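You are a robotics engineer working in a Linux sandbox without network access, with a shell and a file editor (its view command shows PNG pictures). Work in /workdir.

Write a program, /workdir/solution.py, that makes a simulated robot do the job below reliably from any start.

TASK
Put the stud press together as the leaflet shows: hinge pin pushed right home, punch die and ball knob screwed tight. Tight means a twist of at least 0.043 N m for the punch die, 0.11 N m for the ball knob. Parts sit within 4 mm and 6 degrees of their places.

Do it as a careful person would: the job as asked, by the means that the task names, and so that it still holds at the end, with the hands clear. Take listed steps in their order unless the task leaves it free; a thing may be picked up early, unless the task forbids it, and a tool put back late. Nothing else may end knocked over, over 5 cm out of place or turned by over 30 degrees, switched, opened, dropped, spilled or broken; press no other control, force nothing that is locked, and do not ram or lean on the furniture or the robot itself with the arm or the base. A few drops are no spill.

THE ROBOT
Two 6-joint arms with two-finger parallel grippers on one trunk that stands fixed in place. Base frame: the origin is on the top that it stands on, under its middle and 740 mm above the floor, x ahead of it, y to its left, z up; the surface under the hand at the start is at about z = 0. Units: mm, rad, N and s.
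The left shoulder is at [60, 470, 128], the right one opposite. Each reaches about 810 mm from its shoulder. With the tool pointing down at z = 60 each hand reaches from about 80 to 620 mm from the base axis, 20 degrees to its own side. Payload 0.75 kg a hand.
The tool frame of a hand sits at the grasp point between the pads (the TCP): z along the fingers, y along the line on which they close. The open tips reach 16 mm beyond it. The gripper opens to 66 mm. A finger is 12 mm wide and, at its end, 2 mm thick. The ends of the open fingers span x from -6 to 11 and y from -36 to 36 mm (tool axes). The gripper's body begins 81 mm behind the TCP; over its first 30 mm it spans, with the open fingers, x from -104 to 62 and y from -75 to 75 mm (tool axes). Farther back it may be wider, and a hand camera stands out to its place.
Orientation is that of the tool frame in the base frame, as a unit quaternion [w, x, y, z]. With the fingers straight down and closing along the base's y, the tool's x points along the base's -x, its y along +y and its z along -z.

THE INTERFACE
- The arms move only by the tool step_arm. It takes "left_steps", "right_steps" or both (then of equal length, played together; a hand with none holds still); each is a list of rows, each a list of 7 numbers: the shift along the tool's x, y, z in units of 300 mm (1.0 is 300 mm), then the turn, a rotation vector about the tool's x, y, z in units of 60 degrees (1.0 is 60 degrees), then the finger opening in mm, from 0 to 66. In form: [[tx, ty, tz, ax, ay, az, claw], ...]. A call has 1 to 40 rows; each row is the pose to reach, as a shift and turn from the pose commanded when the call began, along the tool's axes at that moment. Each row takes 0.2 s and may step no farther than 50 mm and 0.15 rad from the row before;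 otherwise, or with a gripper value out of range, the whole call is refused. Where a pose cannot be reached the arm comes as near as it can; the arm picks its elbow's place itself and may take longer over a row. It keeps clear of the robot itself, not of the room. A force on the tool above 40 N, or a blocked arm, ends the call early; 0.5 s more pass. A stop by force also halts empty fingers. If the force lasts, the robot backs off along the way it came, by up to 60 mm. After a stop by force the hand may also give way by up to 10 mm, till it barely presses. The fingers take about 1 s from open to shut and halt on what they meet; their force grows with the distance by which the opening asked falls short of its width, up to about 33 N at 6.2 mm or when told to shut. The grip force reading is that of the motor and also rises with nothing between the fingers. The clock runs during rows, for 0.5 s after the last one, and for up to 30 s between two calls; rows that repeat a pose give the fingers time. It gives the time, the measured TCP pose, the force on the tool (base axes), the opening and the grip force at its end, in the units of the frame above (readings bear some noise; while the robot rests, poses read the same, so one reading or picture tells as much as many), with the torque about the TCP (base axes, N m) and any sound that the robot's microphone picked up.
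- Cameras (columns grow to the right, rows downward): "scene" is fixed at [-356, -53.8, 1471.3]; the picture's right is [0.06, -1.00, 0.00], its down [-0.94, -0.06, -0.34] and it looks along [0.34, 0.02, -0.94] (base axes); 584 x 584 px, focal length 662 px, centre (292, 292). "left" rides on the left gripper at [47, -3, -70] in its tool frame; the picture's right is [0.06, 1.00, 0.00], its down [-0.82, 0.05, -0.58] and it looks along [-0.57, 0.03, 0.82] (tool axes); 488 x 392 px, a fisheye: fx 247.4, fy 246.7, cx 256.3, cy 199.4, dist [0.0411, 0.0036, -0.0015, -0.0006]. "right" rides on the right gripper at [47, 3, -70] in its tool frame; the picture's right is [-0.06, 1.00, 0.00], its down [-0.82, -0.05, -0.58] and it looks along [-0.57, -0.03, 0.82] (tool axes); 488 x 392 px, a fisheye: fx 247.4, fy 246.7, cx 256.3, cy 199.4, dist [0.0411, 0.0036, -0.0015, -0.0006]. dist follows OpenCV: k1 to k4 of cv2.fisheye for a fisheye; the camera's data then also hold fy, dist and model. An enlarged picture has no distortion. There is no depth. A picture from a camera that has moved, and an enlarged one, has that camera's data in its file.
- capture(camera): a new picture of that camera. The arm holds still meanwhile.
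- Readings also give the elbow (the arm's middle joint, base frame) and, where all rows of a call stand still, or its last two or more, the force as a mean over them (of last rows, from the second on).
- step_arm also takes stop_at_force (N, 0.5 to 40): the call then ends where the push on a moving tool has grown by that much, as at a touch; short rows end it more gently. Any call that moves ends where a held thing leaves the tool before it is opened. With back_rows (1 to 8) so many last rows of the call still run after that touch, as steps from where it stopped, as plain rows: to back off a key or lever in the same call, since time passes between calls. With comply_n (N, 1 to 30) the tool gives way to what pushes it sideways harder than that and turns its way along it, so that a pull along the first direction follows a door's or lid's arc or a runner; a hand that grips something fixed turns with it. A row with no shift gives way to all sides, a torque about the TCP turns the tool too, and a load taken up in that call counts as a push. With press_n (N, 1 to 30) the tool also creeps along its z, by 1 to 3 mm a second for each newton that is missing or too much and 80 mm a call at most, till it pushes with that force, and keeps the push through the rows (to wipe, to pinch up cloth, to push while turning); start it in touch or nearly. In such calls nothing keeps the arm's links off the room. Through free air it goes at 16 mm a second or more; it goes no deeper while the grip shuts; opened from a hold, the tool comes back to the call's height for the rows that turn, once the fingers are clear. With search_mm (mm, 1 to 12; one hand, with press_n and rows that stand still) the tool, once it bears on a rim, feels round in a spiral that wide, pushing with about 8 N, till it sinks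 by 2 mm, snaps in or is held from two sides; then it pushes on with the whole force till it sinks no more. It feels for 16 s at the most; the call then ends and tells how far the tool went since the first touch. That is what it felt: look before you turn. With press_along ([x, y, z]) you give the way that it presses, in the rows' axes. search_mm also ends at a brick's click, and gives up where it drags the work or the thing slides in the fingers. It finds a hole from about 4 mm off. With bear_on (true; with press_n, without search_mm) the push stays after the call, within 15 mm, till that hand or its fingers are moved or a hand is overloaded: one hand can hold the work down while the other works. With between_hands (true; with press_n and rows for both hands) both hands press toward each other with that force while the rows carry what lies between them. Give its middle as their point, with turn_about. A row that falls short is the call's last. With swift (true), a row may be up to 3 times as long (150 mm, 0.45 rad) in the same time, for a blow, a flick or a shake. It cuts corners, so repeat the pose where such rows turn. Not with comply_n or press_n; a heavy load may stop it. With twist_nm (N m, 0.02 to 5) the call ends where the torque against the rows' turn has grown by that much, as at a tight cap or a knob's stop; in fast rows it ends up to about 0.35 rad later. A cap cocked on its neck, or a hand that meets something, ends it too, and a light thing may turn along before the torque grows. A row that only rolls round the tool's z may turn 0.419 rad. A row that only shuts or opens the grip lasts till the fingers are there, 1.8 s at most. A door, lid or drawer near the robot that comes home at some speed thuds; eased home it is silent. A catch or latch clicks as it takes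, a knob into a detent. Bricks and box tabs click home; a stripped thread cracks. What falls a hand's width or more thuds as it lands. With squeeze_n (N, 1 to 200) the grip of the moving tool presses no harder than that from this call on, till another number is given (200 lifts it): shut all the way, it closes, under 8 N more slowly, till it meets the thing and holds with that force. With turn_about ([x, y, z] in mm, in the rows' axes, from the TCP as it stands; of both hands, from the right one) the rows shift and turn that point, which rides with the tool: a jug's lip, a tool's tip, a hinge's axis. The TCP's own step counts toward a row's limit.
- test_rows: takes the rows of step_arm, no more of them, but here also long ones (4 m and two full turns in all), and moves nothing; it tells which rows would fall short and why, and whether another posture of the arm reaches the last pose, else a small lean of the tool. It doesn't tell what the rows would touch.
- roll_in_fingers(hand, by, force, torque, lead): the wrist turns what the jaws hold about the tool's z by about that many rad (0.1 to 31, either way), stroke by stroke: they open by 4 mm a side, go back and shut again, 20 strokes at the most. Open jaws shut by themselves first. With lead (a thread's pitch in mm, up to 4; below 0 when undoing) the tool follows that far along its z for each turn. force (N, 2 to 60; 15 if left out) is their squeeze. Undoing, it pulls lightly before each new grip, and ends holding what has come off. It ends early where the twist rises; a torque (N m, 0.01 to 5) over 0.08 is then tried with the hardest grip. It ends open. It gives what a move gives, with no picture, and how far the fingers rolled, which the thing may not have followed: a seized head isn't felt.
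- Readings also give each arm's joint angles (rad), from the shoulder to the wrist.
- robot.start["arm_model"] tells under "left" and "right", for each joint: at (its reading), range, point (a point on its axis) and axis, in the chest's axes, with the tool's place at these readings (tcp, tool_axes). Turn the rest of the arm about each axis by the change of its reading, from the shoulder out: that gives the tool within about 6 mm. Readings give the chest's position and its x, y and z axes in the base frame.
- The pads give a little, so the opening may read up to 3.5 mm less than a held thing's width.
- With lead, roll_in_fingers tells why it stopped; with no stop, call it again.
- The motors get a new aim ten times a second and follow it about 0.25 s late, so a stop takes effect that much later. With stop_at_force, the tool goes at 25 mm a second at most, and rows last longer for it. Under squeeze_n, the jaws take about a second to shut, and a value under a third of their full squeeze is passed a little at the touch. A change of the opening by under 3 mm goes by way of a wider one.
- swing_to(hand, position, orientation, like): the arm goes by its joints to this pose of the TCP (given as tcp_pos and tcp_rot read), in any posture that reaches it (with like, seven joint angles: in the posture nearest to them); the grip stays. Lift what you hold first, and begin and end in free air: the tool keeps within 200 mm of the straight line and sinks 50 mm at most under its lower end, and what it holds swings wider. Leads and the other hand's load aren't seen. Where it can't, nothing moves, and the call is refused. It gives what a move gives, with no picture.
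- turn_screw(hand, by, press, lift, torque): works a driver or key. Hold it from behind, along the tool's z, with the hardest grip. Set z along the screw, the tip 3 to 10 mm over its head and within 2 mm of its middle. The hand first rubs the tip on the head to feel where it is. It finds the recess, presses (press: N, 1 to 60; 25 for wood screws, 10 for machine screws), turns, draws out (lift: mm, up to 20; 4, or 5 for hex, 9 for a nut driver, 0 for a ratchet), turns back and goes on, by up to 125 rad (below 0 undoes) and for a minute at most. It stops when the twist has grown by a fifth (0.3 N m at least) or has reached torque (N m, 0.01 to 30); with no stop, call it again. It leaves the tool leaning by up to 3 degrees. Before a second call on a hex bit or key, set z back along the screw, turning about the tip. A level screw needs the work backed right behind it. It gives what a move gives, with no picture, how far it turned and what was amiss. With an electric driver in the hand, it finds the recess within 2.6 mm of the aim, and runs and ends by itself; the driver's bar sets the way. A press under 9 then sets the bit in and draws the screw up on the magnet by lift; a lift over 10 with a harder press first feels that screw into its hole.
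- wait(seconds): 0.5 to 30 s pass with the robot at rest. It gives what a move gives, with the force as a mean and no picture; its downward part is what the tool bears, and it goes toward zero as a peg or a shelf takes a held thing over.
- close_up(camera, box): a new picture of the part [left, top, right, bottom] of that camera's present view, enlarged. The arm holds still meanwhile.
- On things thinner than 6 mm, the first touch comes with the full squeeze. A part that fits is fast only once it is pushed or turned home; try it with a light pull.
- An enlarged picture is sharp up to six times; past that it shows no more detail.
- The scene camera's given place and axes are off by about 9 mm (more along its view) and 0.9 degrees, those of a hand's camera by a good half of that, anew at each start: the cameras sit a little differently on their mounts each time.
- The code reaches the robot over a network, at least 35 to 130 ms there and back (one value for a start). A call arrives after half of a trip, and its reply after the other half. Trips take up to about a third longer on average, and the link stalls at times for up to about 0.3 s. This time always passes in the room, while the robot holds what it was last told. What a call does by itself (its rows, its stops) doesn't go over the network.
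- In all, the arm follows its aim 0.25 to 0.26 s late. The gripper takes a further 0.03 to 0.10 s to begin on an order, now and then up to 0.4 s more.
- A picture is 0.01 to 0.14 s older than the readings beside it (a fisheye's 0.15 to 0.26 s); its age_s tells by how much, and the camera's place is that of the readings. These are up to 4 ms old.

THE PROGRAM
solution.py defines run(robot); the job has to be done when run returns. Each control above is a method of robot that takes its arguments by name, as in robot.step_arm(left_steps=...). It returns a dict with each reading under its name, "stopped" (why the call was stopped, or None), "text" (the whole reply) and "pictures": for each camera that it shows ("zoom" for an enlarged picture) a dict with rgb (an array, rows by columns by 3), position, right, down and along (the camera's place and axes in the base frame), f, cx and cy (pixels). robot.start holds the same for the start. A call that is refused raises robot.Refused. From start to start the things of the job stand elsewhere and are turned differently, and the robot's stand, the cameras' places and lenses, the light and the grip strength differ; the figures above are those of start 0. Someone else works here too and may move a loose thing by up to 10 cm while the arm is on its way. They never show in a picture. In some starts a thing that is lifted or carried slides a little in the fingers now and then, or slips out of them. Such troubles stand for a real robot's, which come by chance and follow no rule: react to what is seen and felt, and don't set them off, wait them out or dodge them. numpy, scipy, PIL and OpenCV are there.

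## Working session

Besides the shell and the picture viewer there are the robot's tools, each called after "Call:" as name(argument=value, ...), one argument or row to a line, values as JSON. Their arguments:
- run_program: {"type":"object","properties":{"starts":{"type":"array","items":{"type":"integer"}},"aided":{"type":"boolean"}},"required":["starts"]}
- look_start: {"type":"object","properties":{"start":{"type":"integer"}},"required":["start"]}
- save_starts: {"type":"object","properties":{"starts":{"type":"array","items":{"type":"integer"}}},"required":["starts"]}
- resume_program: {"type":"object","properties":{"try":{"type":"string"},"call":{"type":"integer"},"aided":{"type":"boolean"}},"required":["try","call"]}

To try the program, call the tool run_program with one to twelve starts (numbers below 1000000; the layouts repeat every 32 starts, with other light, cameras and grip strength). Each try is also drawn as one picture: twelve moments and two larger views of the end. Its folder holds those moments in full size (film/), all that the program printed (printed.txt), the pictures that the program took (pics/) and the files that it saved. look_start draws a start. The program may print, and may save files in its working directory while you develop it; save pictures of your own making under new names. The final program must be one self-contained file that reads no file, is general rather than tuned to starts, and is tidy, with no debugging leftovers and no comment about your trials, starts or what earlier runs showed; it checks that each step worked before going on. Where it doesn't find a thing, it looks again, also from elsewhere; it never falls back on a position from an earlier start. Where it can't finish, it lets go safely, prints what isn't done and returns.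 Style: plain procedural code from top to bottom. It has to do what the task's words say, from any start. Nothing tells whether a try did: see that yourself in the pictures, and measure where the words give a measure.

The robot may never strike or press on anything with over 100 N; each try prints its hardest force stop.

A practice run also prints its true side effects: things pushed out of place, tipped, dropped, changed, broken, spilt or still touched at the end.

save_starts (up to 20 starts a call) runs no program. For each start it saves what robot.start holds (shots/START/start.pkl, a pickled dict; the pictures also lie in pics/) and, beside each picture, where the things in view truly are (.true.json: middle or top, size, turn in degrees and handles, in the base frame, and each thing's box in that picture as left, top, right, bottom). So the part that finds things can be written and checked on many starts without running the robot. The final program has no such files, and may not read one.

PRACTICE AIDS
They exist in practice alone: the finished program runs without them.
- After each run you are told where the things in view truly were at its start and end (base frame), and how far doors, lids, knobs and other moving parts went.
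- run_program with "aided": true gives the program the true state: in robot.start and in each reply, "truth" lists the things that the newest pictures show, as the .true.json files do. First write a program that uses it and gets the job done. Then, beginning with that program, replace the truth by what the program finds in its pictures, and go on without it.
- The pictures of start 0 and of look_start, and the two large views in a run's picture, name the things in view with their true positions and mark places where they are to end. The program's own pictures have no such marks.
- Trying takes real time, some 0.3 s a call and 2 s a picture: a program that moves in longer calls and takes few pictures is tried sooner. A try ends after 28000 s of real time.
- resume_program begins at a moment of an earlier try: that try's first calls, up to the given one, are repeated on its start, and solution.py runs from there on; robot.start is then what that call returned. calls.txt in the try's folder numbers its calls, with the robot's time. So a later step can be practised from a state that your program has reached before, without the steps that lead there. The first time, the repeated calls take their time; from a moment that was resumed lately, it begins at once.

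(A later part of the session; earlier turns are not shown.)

```bash
cd /workdir; sed -n 225,365p runs/053_start16/log.txt | cut -c1-230
```

```text
[285 565s]        fit frame [284] 0.72 moved [1.0, 0.3, 0.2, 0.1, -0.2, -0.1]
[285 565s]        fit frame [285] 0.71 moved [-0.3, -1.1, -0.2, -0.0, -0.0, 0.1]
[285 565s]   anchors_for ['ram', [0.15, 0.15], '']
[285 565s]        fit ram [284, 285] 0.75 moved [-0.1, -0.6, 0.0, -0.5, 0.7, 0.1]
[285 565s]   gauge ram aside 7.5 gap 62.1 tilt 1.6 lag [1.4 0.  0.6] fingers 26.0
[290 570s]   hover ram aside 0.9 gap 61.7 tilt 0.1 lag [ 0.5 -0.1  0. ] fingers 26.0
[292 570s]        fit frame [291] 0.66 moved [0.7, 0.8, 0.3, 0.2, 0.1, -0.2]
[292 570s]        fit frame [292] 0.72 moved [-0.5, -1.4, -0.7, 0.0, 0.1, 0.0]
[292 570s]   anchors_for ['ram', [0.15, 0.15], '']
[292 570s]        fit ram [291, 292] 0.75 moved [-0.1, -0.2, -0.1, 0.1, -0.3, -0.1]
[292 570s]   gauge ram aside 0.8 gap 61.6 tilt 0.3 lag [ 0.5 -0.1  0. ] fingers 26.0
[297 576s]   hover ram aside 1.7 gap 61.1 tilt 0.3 lag [-0.2  1.3  0.1] fingers 26.0
[302 581s]   hover ram aside 3.6 gap 61.0 tilt 0.2 lag [-1.2 -1.5  0.1] fingers 26.0
[303 582s]   probe [False, 'ram aside 3.0 gap 60.2 tilt 1.1 lag [-1.1  1.  -6.9] fingers 26.0']
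[306 584s]        fit frame [305] 0.66 moved [0.4, 0.6, 0.5, 0.1, 0.0, -0.1]
[306 584s]        fit frame [306] 0.69 moved [-0.3, -1.3, -0.1, 0.0, 0.0, 0.1]
[306 584s]   anchors_for ['ram', [0.15, 0.15], '']
[306 584s]        fit ram [305, 306] 0.82 moved [-0.3, -0.7, -0.0, -0.5, 0.5, -0.0]
[306 584s]   gauge ram aside 1.4 gap 61.6 tilt 0.9 lag [ 2.2 -1.3  1.1] fingers 26.0
[311 589s]   hover ram aside 2.4 gap 61.4 tilt 0.7 lag [-0.9 -2.4 -0.3] fingers 26.0
[316 594s]   hover ram aside 3.6 gap 60.9 tilt 0.9 lag [ 0.8  2.4 -0. ] fingers 26.0
[317 596s]   probe [False, 'ram aside 4.0 gap 59.7 tilt 0.9 lag [ 1.5  1.9 -6.5] fingers 26.0']
[320 597s]        fit frame [319] 0.61 moved [-1.2, 0.0, 0.6, 0.0, -0.0, -0.1]
[320 597s]        fit frame [320] 0.69 moved [-0.3, -1.3, 0.2, 0.0, -0.0, 0.1]
[320 597s]   anchors_for ['ram', [0.15, 0.15], '']
[320 597s]        fit ram [319, 320] 0.63 moved [-0.2, -1.8, -0.2, -1.1, 1.2, 0.0]
[320 597s]        fit ram [319, 320] 0.64 moved [-0.5, -1.2, 0.7, -1.1, 1.7, 0.2]
[320 597s]   gauge ram aside 9.1 gap 61.6 tilt 1.6 lag [5.1 3.5 0.9] fingers 26.0
[325 604s]   hover ram aside 0.6 gap 62.0 tilt 0.2 lag [ 0.1  0.3 -0.3] fingers 26.0
[327 604s]        fit frame [326] 0.62 moved [0.4, 0.3, 0.2, -0.0, 0.0, -0.0]
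[327 604s]        fit frame [327] 0.69 moved [-0.4, -1.4, -0.6, -0.0, 0.1, 0.0]
[327 604s]   anchors_for ['ram', [0.15, 0.15], '']
[327 604s]        fit ram [326, 327] 0.77 moved [2.0, 3.6, -0.1, 2.5, -2.7, -0.1]
[327 604s]   gauge ram aside 3.7 gap 61.9 tilt 3.8 lag [ 0.1  0.3 -0.3] fingers 26.0
[332 610s]   hover ram aside 1.7 gap 60.9 tilt 0.3 lag [ 0.6 -1.1  0.2] fingers 26.0
[334 610s]        fit frame [333] 0.68 moved [0.8, 0.9, -0.0, 0.1, -0.1, -0.1]
[334 610s]        fit frame [334] 0.68 moved [-0.8, -1.0, -0.6, 0.0, 0.1, -0.0]
[334 610s]   anchors_for ['ram', [0.15, 0.15], '']
[334 610s]        fit ram [333, 334] 0.73 moved [-1.1, -1.2, 0.1, -0.7, 0.9, 0.1]
[334 610s]        fit ram [333, 334] 0.74 moved [-1.1, -1.1, 0.3, -0.7, 1.0, -0.1]
[334 610s]   gauge ram aside 0.9 gap 61.0 tilt 1.1 lag [ 0.6 -1.1  0.2] fingers 26.0
[339 616s]   hover ram aside 2.8 gap 61.5 tilt 0.4 lag [-1.9 -1.9  0.2] fingers 25.8
[344 621s]   hover ram aside 0.9 gap 62.3 tilt 0.3 lag [ 0.   0.7 -0.5] fingers 25.8
[345 622s]   probe [False, 'ram aside 6.2 gap 60.6 tilt 1.2 lag [ 0.3  5.3 -7.2] fingers 26.0']
[348 624s]        fit frame [347] 0.7 moved [1.1, 0.6, 0.0, 0.1, -0.1, -0.1]
[348 624s]        fit frame [348] 0.68 moved [-0.3, -1.3, -0.2, 0.0, -0.0, 0.1]
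[348 624s]   anchors_for ['ram', [0.15, 0.15], '']
[348 624s]        fit ram [347, 348] 0.77 moved [-0.5, 0.1, 0.2, -0.2, 0.3, 0.0]
[348 624s]   gauge ram aside 6.3 gap 61.3 tilt 1.3 lag [ 1.2 -0.2  1.6] fingers 25.8
[353 629s]   hover ram aside 1.2 gap 61.9 tilt 0.2 lag [-0.6  0.5 -0.2] fingers 25.8
[355 629s]        fit frame [354] 0.67 moved [1.0, 0.8, 0.2, 0.2, 0.1, -0.2]
[355 629s]        fit frame [355] 0.71 moved [-0.6, -1.1, -0.9, 0.0, 0.1, 0.0]
[355 629s]   anchors_for ['ram', [0.15, 0.15], '']
[355 629s]        fit ram [354, 355] 0.84 moved [0.0, 0.1, 0.1, 0.0, -0.2, -0.1]
[355 629s]   gauge ram aside 1.1 gap 62.0 tilt 0.0 lag [-0.6  0.5 -0.2] fingers 25.8
[360 635s]   hover ram aside 1.5 gap 61.7 tilt 0.2 lag [-1.2 -0.2  0.1] fingers 25.8
[365 640s]   hover ram aside 2.1 gap 63.0 tilt 0.5 lag [ 0.7 -0.1 -0.8] fingers 25.8
[366 641s]   probe [False, 'ram aside 5.2 gap 60.6 tilt 1.2 lag [-0.2  2.8 -7.3] fingers 26.0']
[369 643s]        fit frame [368] 0.7 moved [0.8, 0.3, 0.1, 0.1, -0.1, -0.1]
[369 643s]        fit frame [369] 0.7 moved [-0.2, -1.2, -0.3, 0.0, 0.0, 0.1]
[369 643s]   anchors_for ['ram', [0.15, 0.15], '']
[369 643s]        fit ram [368, 369] 0.76 moved [0.1, -0.2, -0.0, -0.2, 0.3, 0.1]
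[369 643s]   gauge ram aside 4.4 gap 61.5 tilt 1.1 lag [ 1.3 -0.4  1.1] fingers 25.8
[374 648s]   hover ram aside 1.7 gap 60.6 tilt 1.0 lag [-1.   0.3 -0. ] fingers 25.8
[376 648s]        fit frame [375] 0.67 moved [0.7, 0.9, -0.1, 0.1, -0.1, -0.1]
[376 648s]        fit frame [376] 0.72 moved [-0.5, -1.4, -0.5, 0.0, 0.0, 0.1]
[376 648s]   anchors_for ['ram', [0.15, 0.15], '']
[376 648s]        fit ram [375, 376] 0.86 moved [0.1, -0.3, 0.0, 0.1, -0.2, -0.0]
[376 648s]   gauge ram aside 2.1 gap 60.6 tilt 1.0 lag [-1.   0.3 -0. ] fingers 25.8
[381 654s]   hover ram aside 0.4 gap 60.9 tilt 0.7 lag [ 0.2  0.1 -0.4] fingers 25.8
[386 659s]   hover ram aside 3.3 gap 60.5 tilt 0.6 lag [-0.4 -1.6  0.5] fingers 25.8
[387 660s]   probe [False, 'ram aside 3.5 gap 59.8 tilt 1.2 lag [-0.9 -0.6 -6.6] fingers 25.8']
[388 662s]   !!! SETBACK the ram does not go in whole>fit_ram>thread_in>_sb
[388 662s] >> clear_hands
[391 670s]  >> put_down left
[397 681s]   >> let_go left
[403 690s] search_frame [True, 0.75, [159.7, 32.7], -49.3]
[403 690s] >> locate ram
[407 697s]       fit ram [405, 407] 0.76 moved [-1.0, -0.3, 0.0, -0.1, -0.2, 0.6]
[407 697s]  look_closely ['ram', True, [[391.9, 394.5, 48.3], 'z', [-0.0, 0.0, 1.0], '', 'TRUE [388.0, 394.0, 48.0] in frame [-167.3, 411.8, 48.0] yaw 57.0 tilt 0']]
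[407 697s] >> fit_ram
[407 697s]  choose_grasp ['ram', 0.76, [0.0, 44, 'tool z', [0.3, -0.4, -0.9]]]
[407 697s]  >> take left ram
[409 702s]        fit ram [409] 0.91 moved [0.7, 0.4, -1.4, -0.2, -0.1, 0.0]
[412 706s]  take [26.0, 26.0]
[413 708s]  >> bring left 108
[415 718s]  >> thread_in left 87.7 [4.5, 9] [[191.0, -3.7, 193.7], 50]
[417 718s]        fit frame [416] 0.69 moved [-0.3, 1.8, 1.1, -0.0, -0.0, 0.1]
[417 718s]        fit frame [417] 0.75 moved [-0.3, 0.0, -0.6, -0.0, 0.1, -0.0]
[417 718s]   anchors_for ['ram', [0.15, 0.15], '']
[417 718s]        fit ram [416, 417] 0.91 moved [-0.7, -0.8, 2.4, -0.2, 0.6, 0.4]
[417 718s]   gauge ram aside 3.0 gap 107.6 tilt 0.6 lag [ 0.9 -2.6  2.7] fingers 26.0
[417 718s]        fit spring [416, 417] 0.51 moved [-5.1, -5.8, -0.4, -0.0, -0.0, 0.0]
[417 718s]   !!! SETBACK the spring has left its place whole>fit_ram>thread_in>line_up>follow_spring>_sb
[417 718s] >> clear_hands
[420 724s]  >> put_down left
[427 737s]   >> let_go left
[433 746s] search_frame [True, 0.74, [159.6, 33.6], -49.04]
[433 746s] >> locate spring
[437 753s]       fit frame [435] 0.6 moved [1.0, 0.9, 1.2, -0.0, -0.1, 0.0]
[437 753s]       fit frame [437] 0.56 moved [-0.1, -0.7, -1.5, -0.1, 0.1, -0.1]
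[437 753s]  anchors_for ['spring', [0.15, 0.15], '']
[437 753s]       fit spring [435, 437] 0.34 moved [-1.8, -6.4, 0.9, -1.8, 0.9, 0.2]
[437 753s]  inspect ['spring', False, None]
[441 759s]       fit spring [439, 441] 0.72 moved [1.5, -1.6, 2.3, -0.0, 0.0, 2.4]
[441 759s]  look_closely ['spring', True, [[187.4, -11.1, 166.6], 'z', [0.0, 0.0, 1.0], 'aside 9.3 gap 1.9 tilt 0.0', 'TRUE [183.0, -13.0, 165.0] in frame [5.4, -9.9, 165.0] yaw -1.0 tilt 0']]
[441 759s] >> fit_spring
[441 759s]  choose_grasp ['spring', 0.7, [0.0, 36, 'tool z', [0.3, -0.4, -0.9]]]
[441 759s]  >> take left spring
[443 765s]        fit spring [443] 0.69 moved [-1.1, 0.9, 0.3, -0.2, -0.1, -0.1]
[450 772s]  take [22.3, 25.7]
[451 774s]  >> bring left 18
[455 782s]       fit frame [454] 0.63 moved [1.4, 0.4, 0.7, 0.1, -0.1, -0.2]
[455 782s]       fit frame [455] 0.56 moved [0.3, -1.3, -0.4, 0.2, 0.0, -0.0]
[455 782s]  anchors_for ['spring', [0.15, 0.15], '']
[455 782s]       fit spring [454, 455] 0.57 moved [-2.7, -1.3, -1.3, -0.2, 0.3, -0.0]
[455 782s]       fit spring [454, 455] 0.55 moved [-2.8, -1.9, -1.7, -1.2, 0.2, -0.6]
[455 782s]  gauge spring aside 1.8 gap 19.4 tilt 0.4 lag [-0.5 -1.  -2.8] fingers 22.3
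[460 788s]  hover spring aside 1.0 gap 6.5 tilt 0.5 lag [ 0.9  0.3 -0.4] fingers 22.3
[461 790s]  >> let_go left
[464 794s]  >> locate spring
[469 803s]        fit frame [467] 0.8 moved [0.4, 0.7, 1.0, 0.1, 0.1, -0.2]
[469 803s]        fit frame [469] 0.61 moved [0.5, 0.7, 0.4, 0.0, -0.2, -0.0]
[469 803s]   anchors_for ['spring', [0.15, 0.15], '']
[469 803s]        fit spring [467, 469] 0.65 moved [0.8, -0.3, -0.1, -0.4, -0.1, 0.1]
[469 803s]   inspect ['spring', True, [[191.8, -2.8, 164.6], 'z', [-0.0, 0.01, 1.0], 'aside 0.8 gap -0.1 tilt 0.4', 'TRUE [187.0, -3.0, 165.0] in frame [0.5, -0.4, 165.0] yaw -84.0 tilt 0']]
[469 803s] CHECKPOINT spring call 469 real 1222 cpu 133
[469 803s] >> locate ram
[473 811s]       fit ram [471, 473] 0.87 moved [-1.3, -0.4, -1.2, -0.1, -0.2, -3.5]
[473 811s]  look_closely ['ram', True, [[397.2, 393.3, 48.5], 'z', [-0.0, 0.0, 1.0], '', 'TRUE [394.0, 392.0, 48.0] in frame [-161.8, 415.0, 48.0] yaw 126.0 tilt 0']]
[473 811s] >> fit_ram
[473 811s]  choose_grasp ['ram', 0.79, [0.0, 44, 'tool z', [0.3, -0.4, -0.9]]]
[473 811s]  >> take left ram
[475 815s]        fit ram [475] 0.85 moved [1.1, -0.3, -0.0, -0.2, -0.2, -0.0]
[478 819s]  take [25.8, 26.1]
[479 821s]     > step_arm {} stopped in row 7 (left hand): the held thing left the tool; the commanded pose is now the measured one []
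[479 821s]  !!! SETBACK the ram slipped out of the left hand whole>fit_ram>fetch>lift>slide>drive>send>_sb
[479 821s] >> clear_hands
[484 830s] search_frame [True, 0.85, [159.8, 32.0], -49.36]
[484 830s] >> locate ram
[484 830s]  >> seek left ['ram'] [397.0, 392.1, 0.0]
```

```bash
cd /workdir; sed -n 205,376p runs/053_start20/log.txt | cut -c1-230
```

```text
[265 513s]        fit frame [265] 0.7 moved [1.1, -1.3, 0.8, 0.1, 0.3, 0.0]
[265 513s]   anchors_for ['ram', [1.5, 0.15], '']
[265 513s]        fit ram [264, 265] 0.78 moved [0.1, -0.8, -0.1, -0.6, -0.5, 0.0]
[265 513s]   gauge ram aside 1.6 gap 62.1 tilt 1.4 lag [ 0.9 -1.5  0.5] fingers 25.8
[270 519s]   hover ram aside 1.1 gap 59.4 tilt 0.3 lag [0.7 0.3 2.3] fingers 25.8
[275 524s]   hover ram aside 0.8 gap 62.7 tilt 0.3 lag [-0.2  0.  -0.3] fingers 25.8
[277 526s]   probe [False, 'ram aside 3.5 gap 54.6 tilt 1.1 lag [-2.2  1.1 -5.8] fingers 25.8']
[280 528s]        fit frame [279] 0.79 moved [0.3, 0.6, 5.5, -0.1, 0.1, 0.0]
[280 528s]        fit frame [280] 0.68 moved [1.2, -1.2, 0.7, 0.1, 0.3, 0.0]
[280 528s]   anchors_for ['ram', [1.5, 0.15], '']
[280 528s]        fit ram [279, 280] 0.64 moved [-1.8, 4.2, 0.1, 1.6, 1.2, -0.1]
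[280 528s]        fit ram [279, 280] 0.71 moved [-1.8, 3.8, 0.3, 1.6, 1.3, -0.0]
[280 528s]   gauge ram aside 2.4 gap 65.5 tilt 1.1 lag [ 0.9  0.2 -2.8] fingers 25.8
[285 534s]   hover ram aside 0.6 gap 62.2 tilt 0.8 lag [ 0.2 -0.2  0.2] fingers 25.8
[290 539s]   hover ram aside 0.1 gap 63.1 tilt 0.8 lag [ 0.2  0.6 -0.5] fingers 25.8
[292 542s]   probe [False, 'ram aside 1.2 gap 54.5 tilt 1.0 lag [ 0.7  0.8 -5.8] fingers 25.8']
[295 544s]        fit frame [294] 0.87 moved [0.4, -0.1, 6.5, -0.1, 0.1, 0.0]
[295 544s]        fit frame [295] 0.69 moved [1.2, -1.3, 0.8, 0.1, 0.3, 0.0]
[295 544s]   anchors_for ['ram', [1.5, 0.15], '']
[295 544s]        fit ram [294, 295] 0.74 moved [0.4, -1.2, 0.1, -0.3, -0.2, 0.0]
[295 544s]        fit ram [294, 295] 0.78 moved [0.3, -3.1, -0.6, -1.0, -0.3, 0.3]
[295 544s]   gauge ram aside 1.1 gap 60.7 tilt 1.1 lag [ 0.8 -1.1  2. ] fingers 25.8
[300 550s]   hover ram aside 0.8 gap 62.0 tilt 1.2 lag [-0.   0.5 -1.4] fingers 25.8
[305 554s]   hover ram aside 0.7 gap 61.9 tilt 1.1 lag [-0.4 -0.2 -1.1] fingers 25.8
[306 556s]   probe [False, 'ram aside 2.0 gap 56.1 tilt 0.6 lag [-1.  -0.6 -2.9] fingers 25.8']
[309 557s]        fit frame [308] 0.86 moved [0.3, 0.3, 5.1, -0.1, 0.1, -0.0]
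[309 557s]        fit frame [309] 0.68 moved [1.2, -1.3, 0.9, 0.1, 0.3, 0.0]
[309 557s]   anchors_for ['ram', [0.15, 0.15], '']
[309 557s]        fit ram [308, 309] 0.71 moved [-0.2, -0.8, -0.2, 0.3, 0.3, 0.0]
[309 557s]        fit ram [308, 309] 0.75 moved [-0.2, 0.3, -0.9, 1.0, 0.4, -0.3]
[309 557s]   gauge ram aside 1.8 gap 62.5 tilt 0.3 lag [ 0.5 -0.4 -0.1] fingers 25.8
[314 563s]   hover ram aside 1.4 gap 61.1 tilt 0.4 lag [0.8 0.2 0.3] fingers 25.8
[319 568s]   hover ram aside 1.0 gap 60.9 tilt 0.5 lag [0.7 0.  0.8] fingers 25.8
[321 571s]   probe [False, 'ram aside 3.2 gap 54.5 tilt 0.7 lag [-0.2 -0.8 -5.7] fingers 25.8']
[324 573s]        fit frame [323] 0.86 moved [0.3, 0.3, 6.1, -0.1, 0.1, -0.0]
[324 573s]        fit frame [324] 0.67 moved [1.2, -1.5, 1.0, 0.1, 0.3, 0.1]
[324 573s]   anchors_for ['ram', [1.5, 0.15], '']
[324 573s]        fit ram [323, 324] 0.72 moved [0.2, 0.9, 0.0, -0.2, -0.2, -0.0]
[324 573s]        fit ram [323, 324] 0.7 moved [0.2, 0.4, 0.5, -0.5, -0.3, 0.1]
[324 573s]   gauge ram aside 1.8 gap 61.4 tilt 0.7 lag [ 0.9 -0.1  1.3] fingers 25.8
[328 578s]   hover ram aside 0.2 gap 62.0 tilt 0.2 lag [-0.4  0.5 -0.3] fingers 25.8
[333 582s]   hover ram aside 0.8 gap 62.8 tilt 0.4 lag [-0.8  0.2 -0.6] fingers 25.8
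[335 585s]   probe [False, 'ram aside 1.8 gap 54.5 tilt 0.9 lag [-2.2  0.5 -5.8] fingers 25.8']
[338 587s]        fit frame [337] 0.83 moved [0.1, -0.3, 5.7, -0.2, 0.1, 0.0]
[338 587s]        fit frame [338] 0.68 moved [1.2, -1.4, 0.8, 0.0, 0.3, 0.1]
[338 587s]   anchors_for ['ram', [1.5, 0.15], '']
[338 587s]        fit ram [337, 338] 0.77 moved [-0.9, 1.0, 0.0, 0.6, 0.5, -0.0]
[338 587s]   gauge ram aside 1.0 gap 62.3 tilt 0.1 lag [1.  0.2 0.4] fingers 25.8
[341 591s]   hover ram aside 0.2 gap 60.9 tilt 0.1 lag [ 0.1 -0.2  0.6] fingers 25.8
[346 596s]   hover ram aside 0.6 gap 60.6 tilt 0.1 lag [0.4 0.5 1.1] fingers 25.8
[348 598s]   probe [False, 'ram aside 3.7 gap 54.6 tilt 1.0 lag [-1.  -1.3 -5.8] fingers 25.8']
[351 600s]        fit frame [350] 0.89 moved [0.0, 0.3, 6.0, -0.1, 0.2, 0.0]
[351 600s]        fit frame [351] 0.65 moved [1.2, -1.2, 0.6, 0.1, 0.3, 0.1]
[351 600s]   anchors_for ['ram', [1.5, 0.15], '']
[351 600s]        fit ram [350, 351] 0.69 moved [-0.1, -0.9, -0.0, -0.2, -0.1, 0.0]
[351 600s]        fit ram [350, 351] 0.69 moved [-0.1, -1.2, 0.1, -0.5, -0.0, 0.2]
[351 600s]   gauge ram aside 2.5 gap 61.3 tilt 1.1 lag [ 1.1 -0.1  1.4] fingers 25.8
[356 606s]   hover ram aside 0.5 gap 59.5 tilt 0.4 lag [0.1 0.3 1.5] fingers 25.8
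[358 606s]        fit frame [357] 0.85 moved [0.6, 0.4, 5.1, 0.0, 0.1, -0.0]
[358 606s]        fit frame [358] 0.64 moved [1.3, -1.2, 0.6, 0.1, 0.3, 0.1]
[358 606s]   anchors_for ['ram', [0.15, 0.15], '']
[358 606s]        fit ram [357, 358] 0.69 moved [-0.3, -0.5, 0.0, 0.3, 0.1, -0.0]
[358 606s]        fit ram [357, 358] 0.78 moved [-0.3, 1.2, -1.0, 1.0, 0.5, -0.2]
[358 606s]   gauge ram aside 0.4 gap 59.5 tilt 0.3 lag [0.1 0.3 1.5] fingers 25.8
[359 608s]   hover ram aside 0.2 gap 61.4 tilt 0.1 lag [-0.1 -0.2  0.4] fingers 25.8
[364 613s]   hover ram aside 2.3 gap 59.7 tilt 0.3 lag [0.4 0.3 0.6] fingers 25.8
[366 616s]   probe [True, 'ram aside 1.0 gap 47.5 tilt 0.3 lag [-0.2 -1.2  1.2] fingers 25.8']
[366 616s]  thread_in ram aside 1.0 gap 47.5 tilt 0.3 lag [-0.2 -1.2  1.2] fingers 25.8
[370 622s]  !!! SETBACK the ram sticks whole>fit_ram>feed>_sb
[370 622s] >> clear_hands
[373 632s]  >> put_down left
[374 641s]      > step_arm {} None ['heard: thud']
[378 646s]   >> let_go left
[384 654s] search_frame [True, 0.93, [172.4, 10.2], -50.41]
[384 654s] >> locate ram
[388 664s]       fit ram [386, 388] 0.93 moved [-2.5, 1.8, 1.5, 0.1, 0.5, 0.3]
[388 664s]  look_closely ['ram', True, [[171.7, 401.3, 46.6], 'z', [0.01, -0.0, 1.0], '', 'TRUE [173.0, 402.0, 48.0] in frame [-348.6, 250.1, 48.0] yaw 116.0 tilt 0']]
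[388 664s] >> fit_ram
[388 664s]  choose_grasp ['ram', 0.94, [0.0, 44, 'tool z', [-0.4, 0.3, -0.9]]]
[388 664s]  >> take left ram
[390 671s]        fit ram [390] 0.83 moved [-0.8, -1.6, -3.5, 0.0, -0.0, -0.5]
[393 675s]  take [25.8, 33.0]
[394 677s]  >> bring left 108
[396 688s]  >> thread_in left 87.7 [4.5, 9] [[203.0, -26.8, 193.7], 50]
[398 688s]        fit frame [397] 0.83 moved [-1.1, 0.3, 3.2, -0.1, 0.4, 0.1]
[398 688s]        fit frame [398] 0.74 moved [0.5, -1.2, 1.0, 0.1, 0.1, 0.2]
[398 688s]   anchors_for ['ram', [0.15, 0.15], '']
[398 688s]        fit ram [397, 398] 0.76 moved [-1.5, -0.5, 4.6, 0.4, 0.3, -0.0]
[398 688s]   gauge ram aside 4.3 gap 111.4 tilt 0.9 lag [1.7 1.5 1.2] fingers 25.8
[398 688s]        fit spring [397, 398] 0.08 moved [1.0, 1.5, 0.1, -0.0, 0.0, -0.0]
[398 688s]   !!! SETBACK the spring has left its place whole>fit_ram>thread_in>line_up>follow_spring>_sb
[398 688s] >> clear_hands
[401 693s]  >> put_down left
[405 706s]      > step_arm {} stopped in row 3 (left hand): the force on the tool passed its limit at 40 N (the readings are from after the stop); the commanded pose is now the measured one []
[405 706s]   >> let_go left
[411 715s] search_frame [True, 0.83, [172.4, 9.9], -50.43]
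[411 715s] >> locate spring
[415 724s]       fit frame [413] 0.67 moved [0.8, 1.8, 0.8, 0.1, 0.1, 0.1]
[415 724s]       fit frame [415] 0.7 moved [1.8, 0.5, 2.1, -0.0, 0.2, -0.1]
[415 724s]  anchors_for ['spring', [0.15, 0.15], '']
[415 724s]       fit spring [413, 415] 0.11 moved [0.3, -1.2, 1.2, -4.6, 1.0, -0.0]
[415 724s]  inspect ['spring', False, None]
[419 732s]       fit spring [417, 419] 0.15 moved [-6.2, 1.8, 0.6, 0.1, 0.1, -1.1]
[419 732s]  look_closely ['spring', False, None]
[423 739s]       fit spring [421, 423] 0.12 moved [-2.5, -1.9, -0.6, 0.0, -0.0, 0.2]
[423 739s]  look_closely ['spring', False, None]
[423 739s]  >> seek right ['spring'] [203.9, -25.3, 0.0]
[430 755s]   still_there ['die tray', True]
[430 755s]   still_there ['lever tray', True]
[430 755s]   still_there ['ram', True]
[430 755s]        fit punch [430] 0.81 moved [1.2, 2.1, -0.6, 0.0, -0.0, -2.7]
[430 755s]   still_there ['punch', True]
[430 755s]        fit lever [426] 0.84 moved [0.4, -0.0, 0.2, -0.0, 0.0, -0.0]
[430 755s]   still_there ['lever', True]
[430 755s]        fit pin [428] 0.34 moved [0.6, 2.2, 1.0, 0.8, -8.4, -4.3]
[430 755s]   still_there ['pin', False]
[430 755s]   still_there ['knob', True]
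[430 755s]        fit spring [428] 0.57 moved [1.1, 1.2, 0.7, 0.3, -8.6, -4.1]
[430 755s]        fit spring [428] 0.5 moved [-3.1, -1.7, 3.7, 1.0, 6.0, -3.2]
[430 755s]        fit spring [428, 426] 0.51 moved [-0.6, 3.4, -1.2, 0.9, -22.8, -3.1]
[430 755s]        fit spring [428] 0.53 moved [0.0, -2.2, -1.7, 0.1, -0.9, -0.2]
[430 755s]        fit spring [430, 426] 0.42 moved [-6.2, 3.9, -0.9, -0.0, 11.0, -0.8]
[430 755s]        fit spring [428] 0.41 moved [-2.8, -4.9, -0.2, 2.9, -1.2, -0.7]
[430 755s]        fit spring [426] 0.45 moved [0.3, -0.9, 0.1, -0.0, -0.0, 0.2]
[430 755s]   spot ('spring', [(0.28, 0.57, [252.0, 142.0, 25.0]), (0.27, 0.5, [249.0, 174.0, 61.0])])
[432 763s]        fit spring [428] 0.57 moved [1.1, 1.2, 0.7, 0.3, -8.6, -4.1]
[432 763s]        fit spring [428, 432] 0.75 moved [3.1, -0.1, -1.0, -1.1, 0.8, 6.0]
[432 763s]        fit spring [428] 0.5 moved [-3.1, -1.7, 3.7, 1.0, 6.0, -3.2]
[432 763s]        fit spring [432, 426] 0.46 moved [-4.4, 0.2, 1.4, -1.1, -6.9, -0.6]
[432 763s]        fit spring [426, 432] 0.24 moved [-3.1, 3.6, 1.4, 1.6, 2.5, -2.8]
[432 763s]        fit spring [432, 426] 0.32 moved [1.3, 2.9, 1.0, 0.4, 1.0, -3.1]
[432 763s]        fit spring [432, 426] 0.32 moved [0.0, 2.3, 0.7, 0.7, 1.5, -2.9]
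[432 763s]   spot ('spring', [(0.18, 0.75, [286.0, 1.0, 10.0]), (0.28, 0.57, [252.0, 142.0, 25.0])])
[437 780s]        fit spring [435, 437] 0.52 moved [-2.9, -0.2, -4.2, -0.0, 0.6, 0.5]
[437 780s]   look_closely ['spring', True, [[283.3, 0.8, 5.6], 'z', [0.15, 0.99, -0.02], '', 'TRUE [287.0, 2.0, 11.0] in frame [31.1, 80.3, 11.0] yaw -9.0 tilt 90']]
[438 784s] >> fit_spring
[438 784s]  choose_grasp ['spring', 12.98, [0.0, 36, 'tool z', [-0.1, -0.7, -0.7]]]
[438 784s]  >> take left spring
[440 789s]        fit spring [440] 0.64 moved [1.1, -1.9, 0.5, 0.1, -0.0, -0.2]
[446 796s]  take [22.4, 32.9]
[447 798s]  >> bring left 18
[452 812s]       fit frame [451] 0.61 moved [3.1, 0.7, 0.4, -0.1, -0.1, 0.0]
[452 812s]       fit frame [452] 0.52 moved [1.0, -1.2, 0.2, 0.1, 0.2, -0.1]
[452 812s]  anchors_for ['spring', [0.15, 0.15], '']
[452 812s]       fit spring [451, 452] 0.66 moved [1.4, 0.2, 3.4, 0.4, -0.4, 0.0]
[452 812s]       fit spring [451, 452] 0.68 moved [1.2, 0.4, 3.4, 0.8, 0.2, 0.4]
[452 812s]  gauge spring aside 1.8 gap 21.2 tilt 0.8 lag [ 0.2 -0.4  0.1] fingers 21.3
[457 818s]  hover spring aside 1.7 gap 7.2 tilt 0.5 lag [-1.3  0.7 -2.8] fingers 21.3
[458 820s]  >> let_go left
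[461 824s]  >> locate spring
[466 834s]        fit frame [464] 0.62 moved [1.8, 1.6, 1.1, 0.0, -0.1, 0.0]
[466 834s]        fit frame [466] 0.64 moved [0.3, 1.5, -0.2, 0.2, 0.1, -0.1]
[466 834s]   anchors_for ['spring', [0.15, 0.15], '']
[466 834s]        fit spring [464, 466] 0.64 moved [0.1, 1.2, -0.4, 1.3, -0.6, -0.0]
[466 834s]        fit spring [464, 466] 0.63 moved [0.1, 0.7, -5.0, -1.1, -0.6, 0.1]
[466 834s]   inspect ['spring', True, [[202.9, -26.3, 164.3], 'z', [-0.01, -0.02, 1.0], 'aside 1.2 gap -0.4 tilt 1.5', 'TRUE [205.0, -26.0, 165.0] in frame [-0.2, -0.5, 165.0] yaw -142.0 tilt 0']]
[466 834s] CHECKPOINT spring call 466 real 1135 cpu 113
[466 834s] >> locate ram
[470 846s]       fit ram [468, 470] 0.77 moved [-1.4, -1.1, 0.4, -0.0, 0.2, 2.2]
[470 846s]  look_closely ['ram', True, [[170.0, 400.7, 47.8], 'z', [0.0, 0.0, 1.0], '', 'TRUE [171.0, 401.0, 48.0] in frame [-349.1, 247.9, 48.0] yaw 116.0 tilt 0']]
[470 846s] >> fit_ram
[470 846s]  choose_grasp ['ram', 0.94, [0.0, 44, 'tool z', [-0.4, 0.3, -0.9]]]
[470 846s]  >> take left ram
[472 849s]        fit ram [472] 0.78 moved [0.0, 0.4, -0.7, 0.0, -0.0, -0.0]
[476 854s]  take [25.8, 32.7]
[477 856s]  >> bring left 108
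[478 860s]      > step_arm {} stopped in row 17 (left hand): the held thing left the tool; the commanded pose is now the measured one ['heard: thud, thud']
[478 860s]   !!! SETBACK the ram slipped out of the left hand whole>fit_ram>bring>go_to_best>drive>send>_sb
[478 860s] >> clear_hands
[483 869s] search_frame [True, 0.78, [172.1, 10.2], -50.46]
[483 869s] >> locate ram
[483 869s]  >> seek left ['ram'] [393.9, 189.5, 0.0]
```

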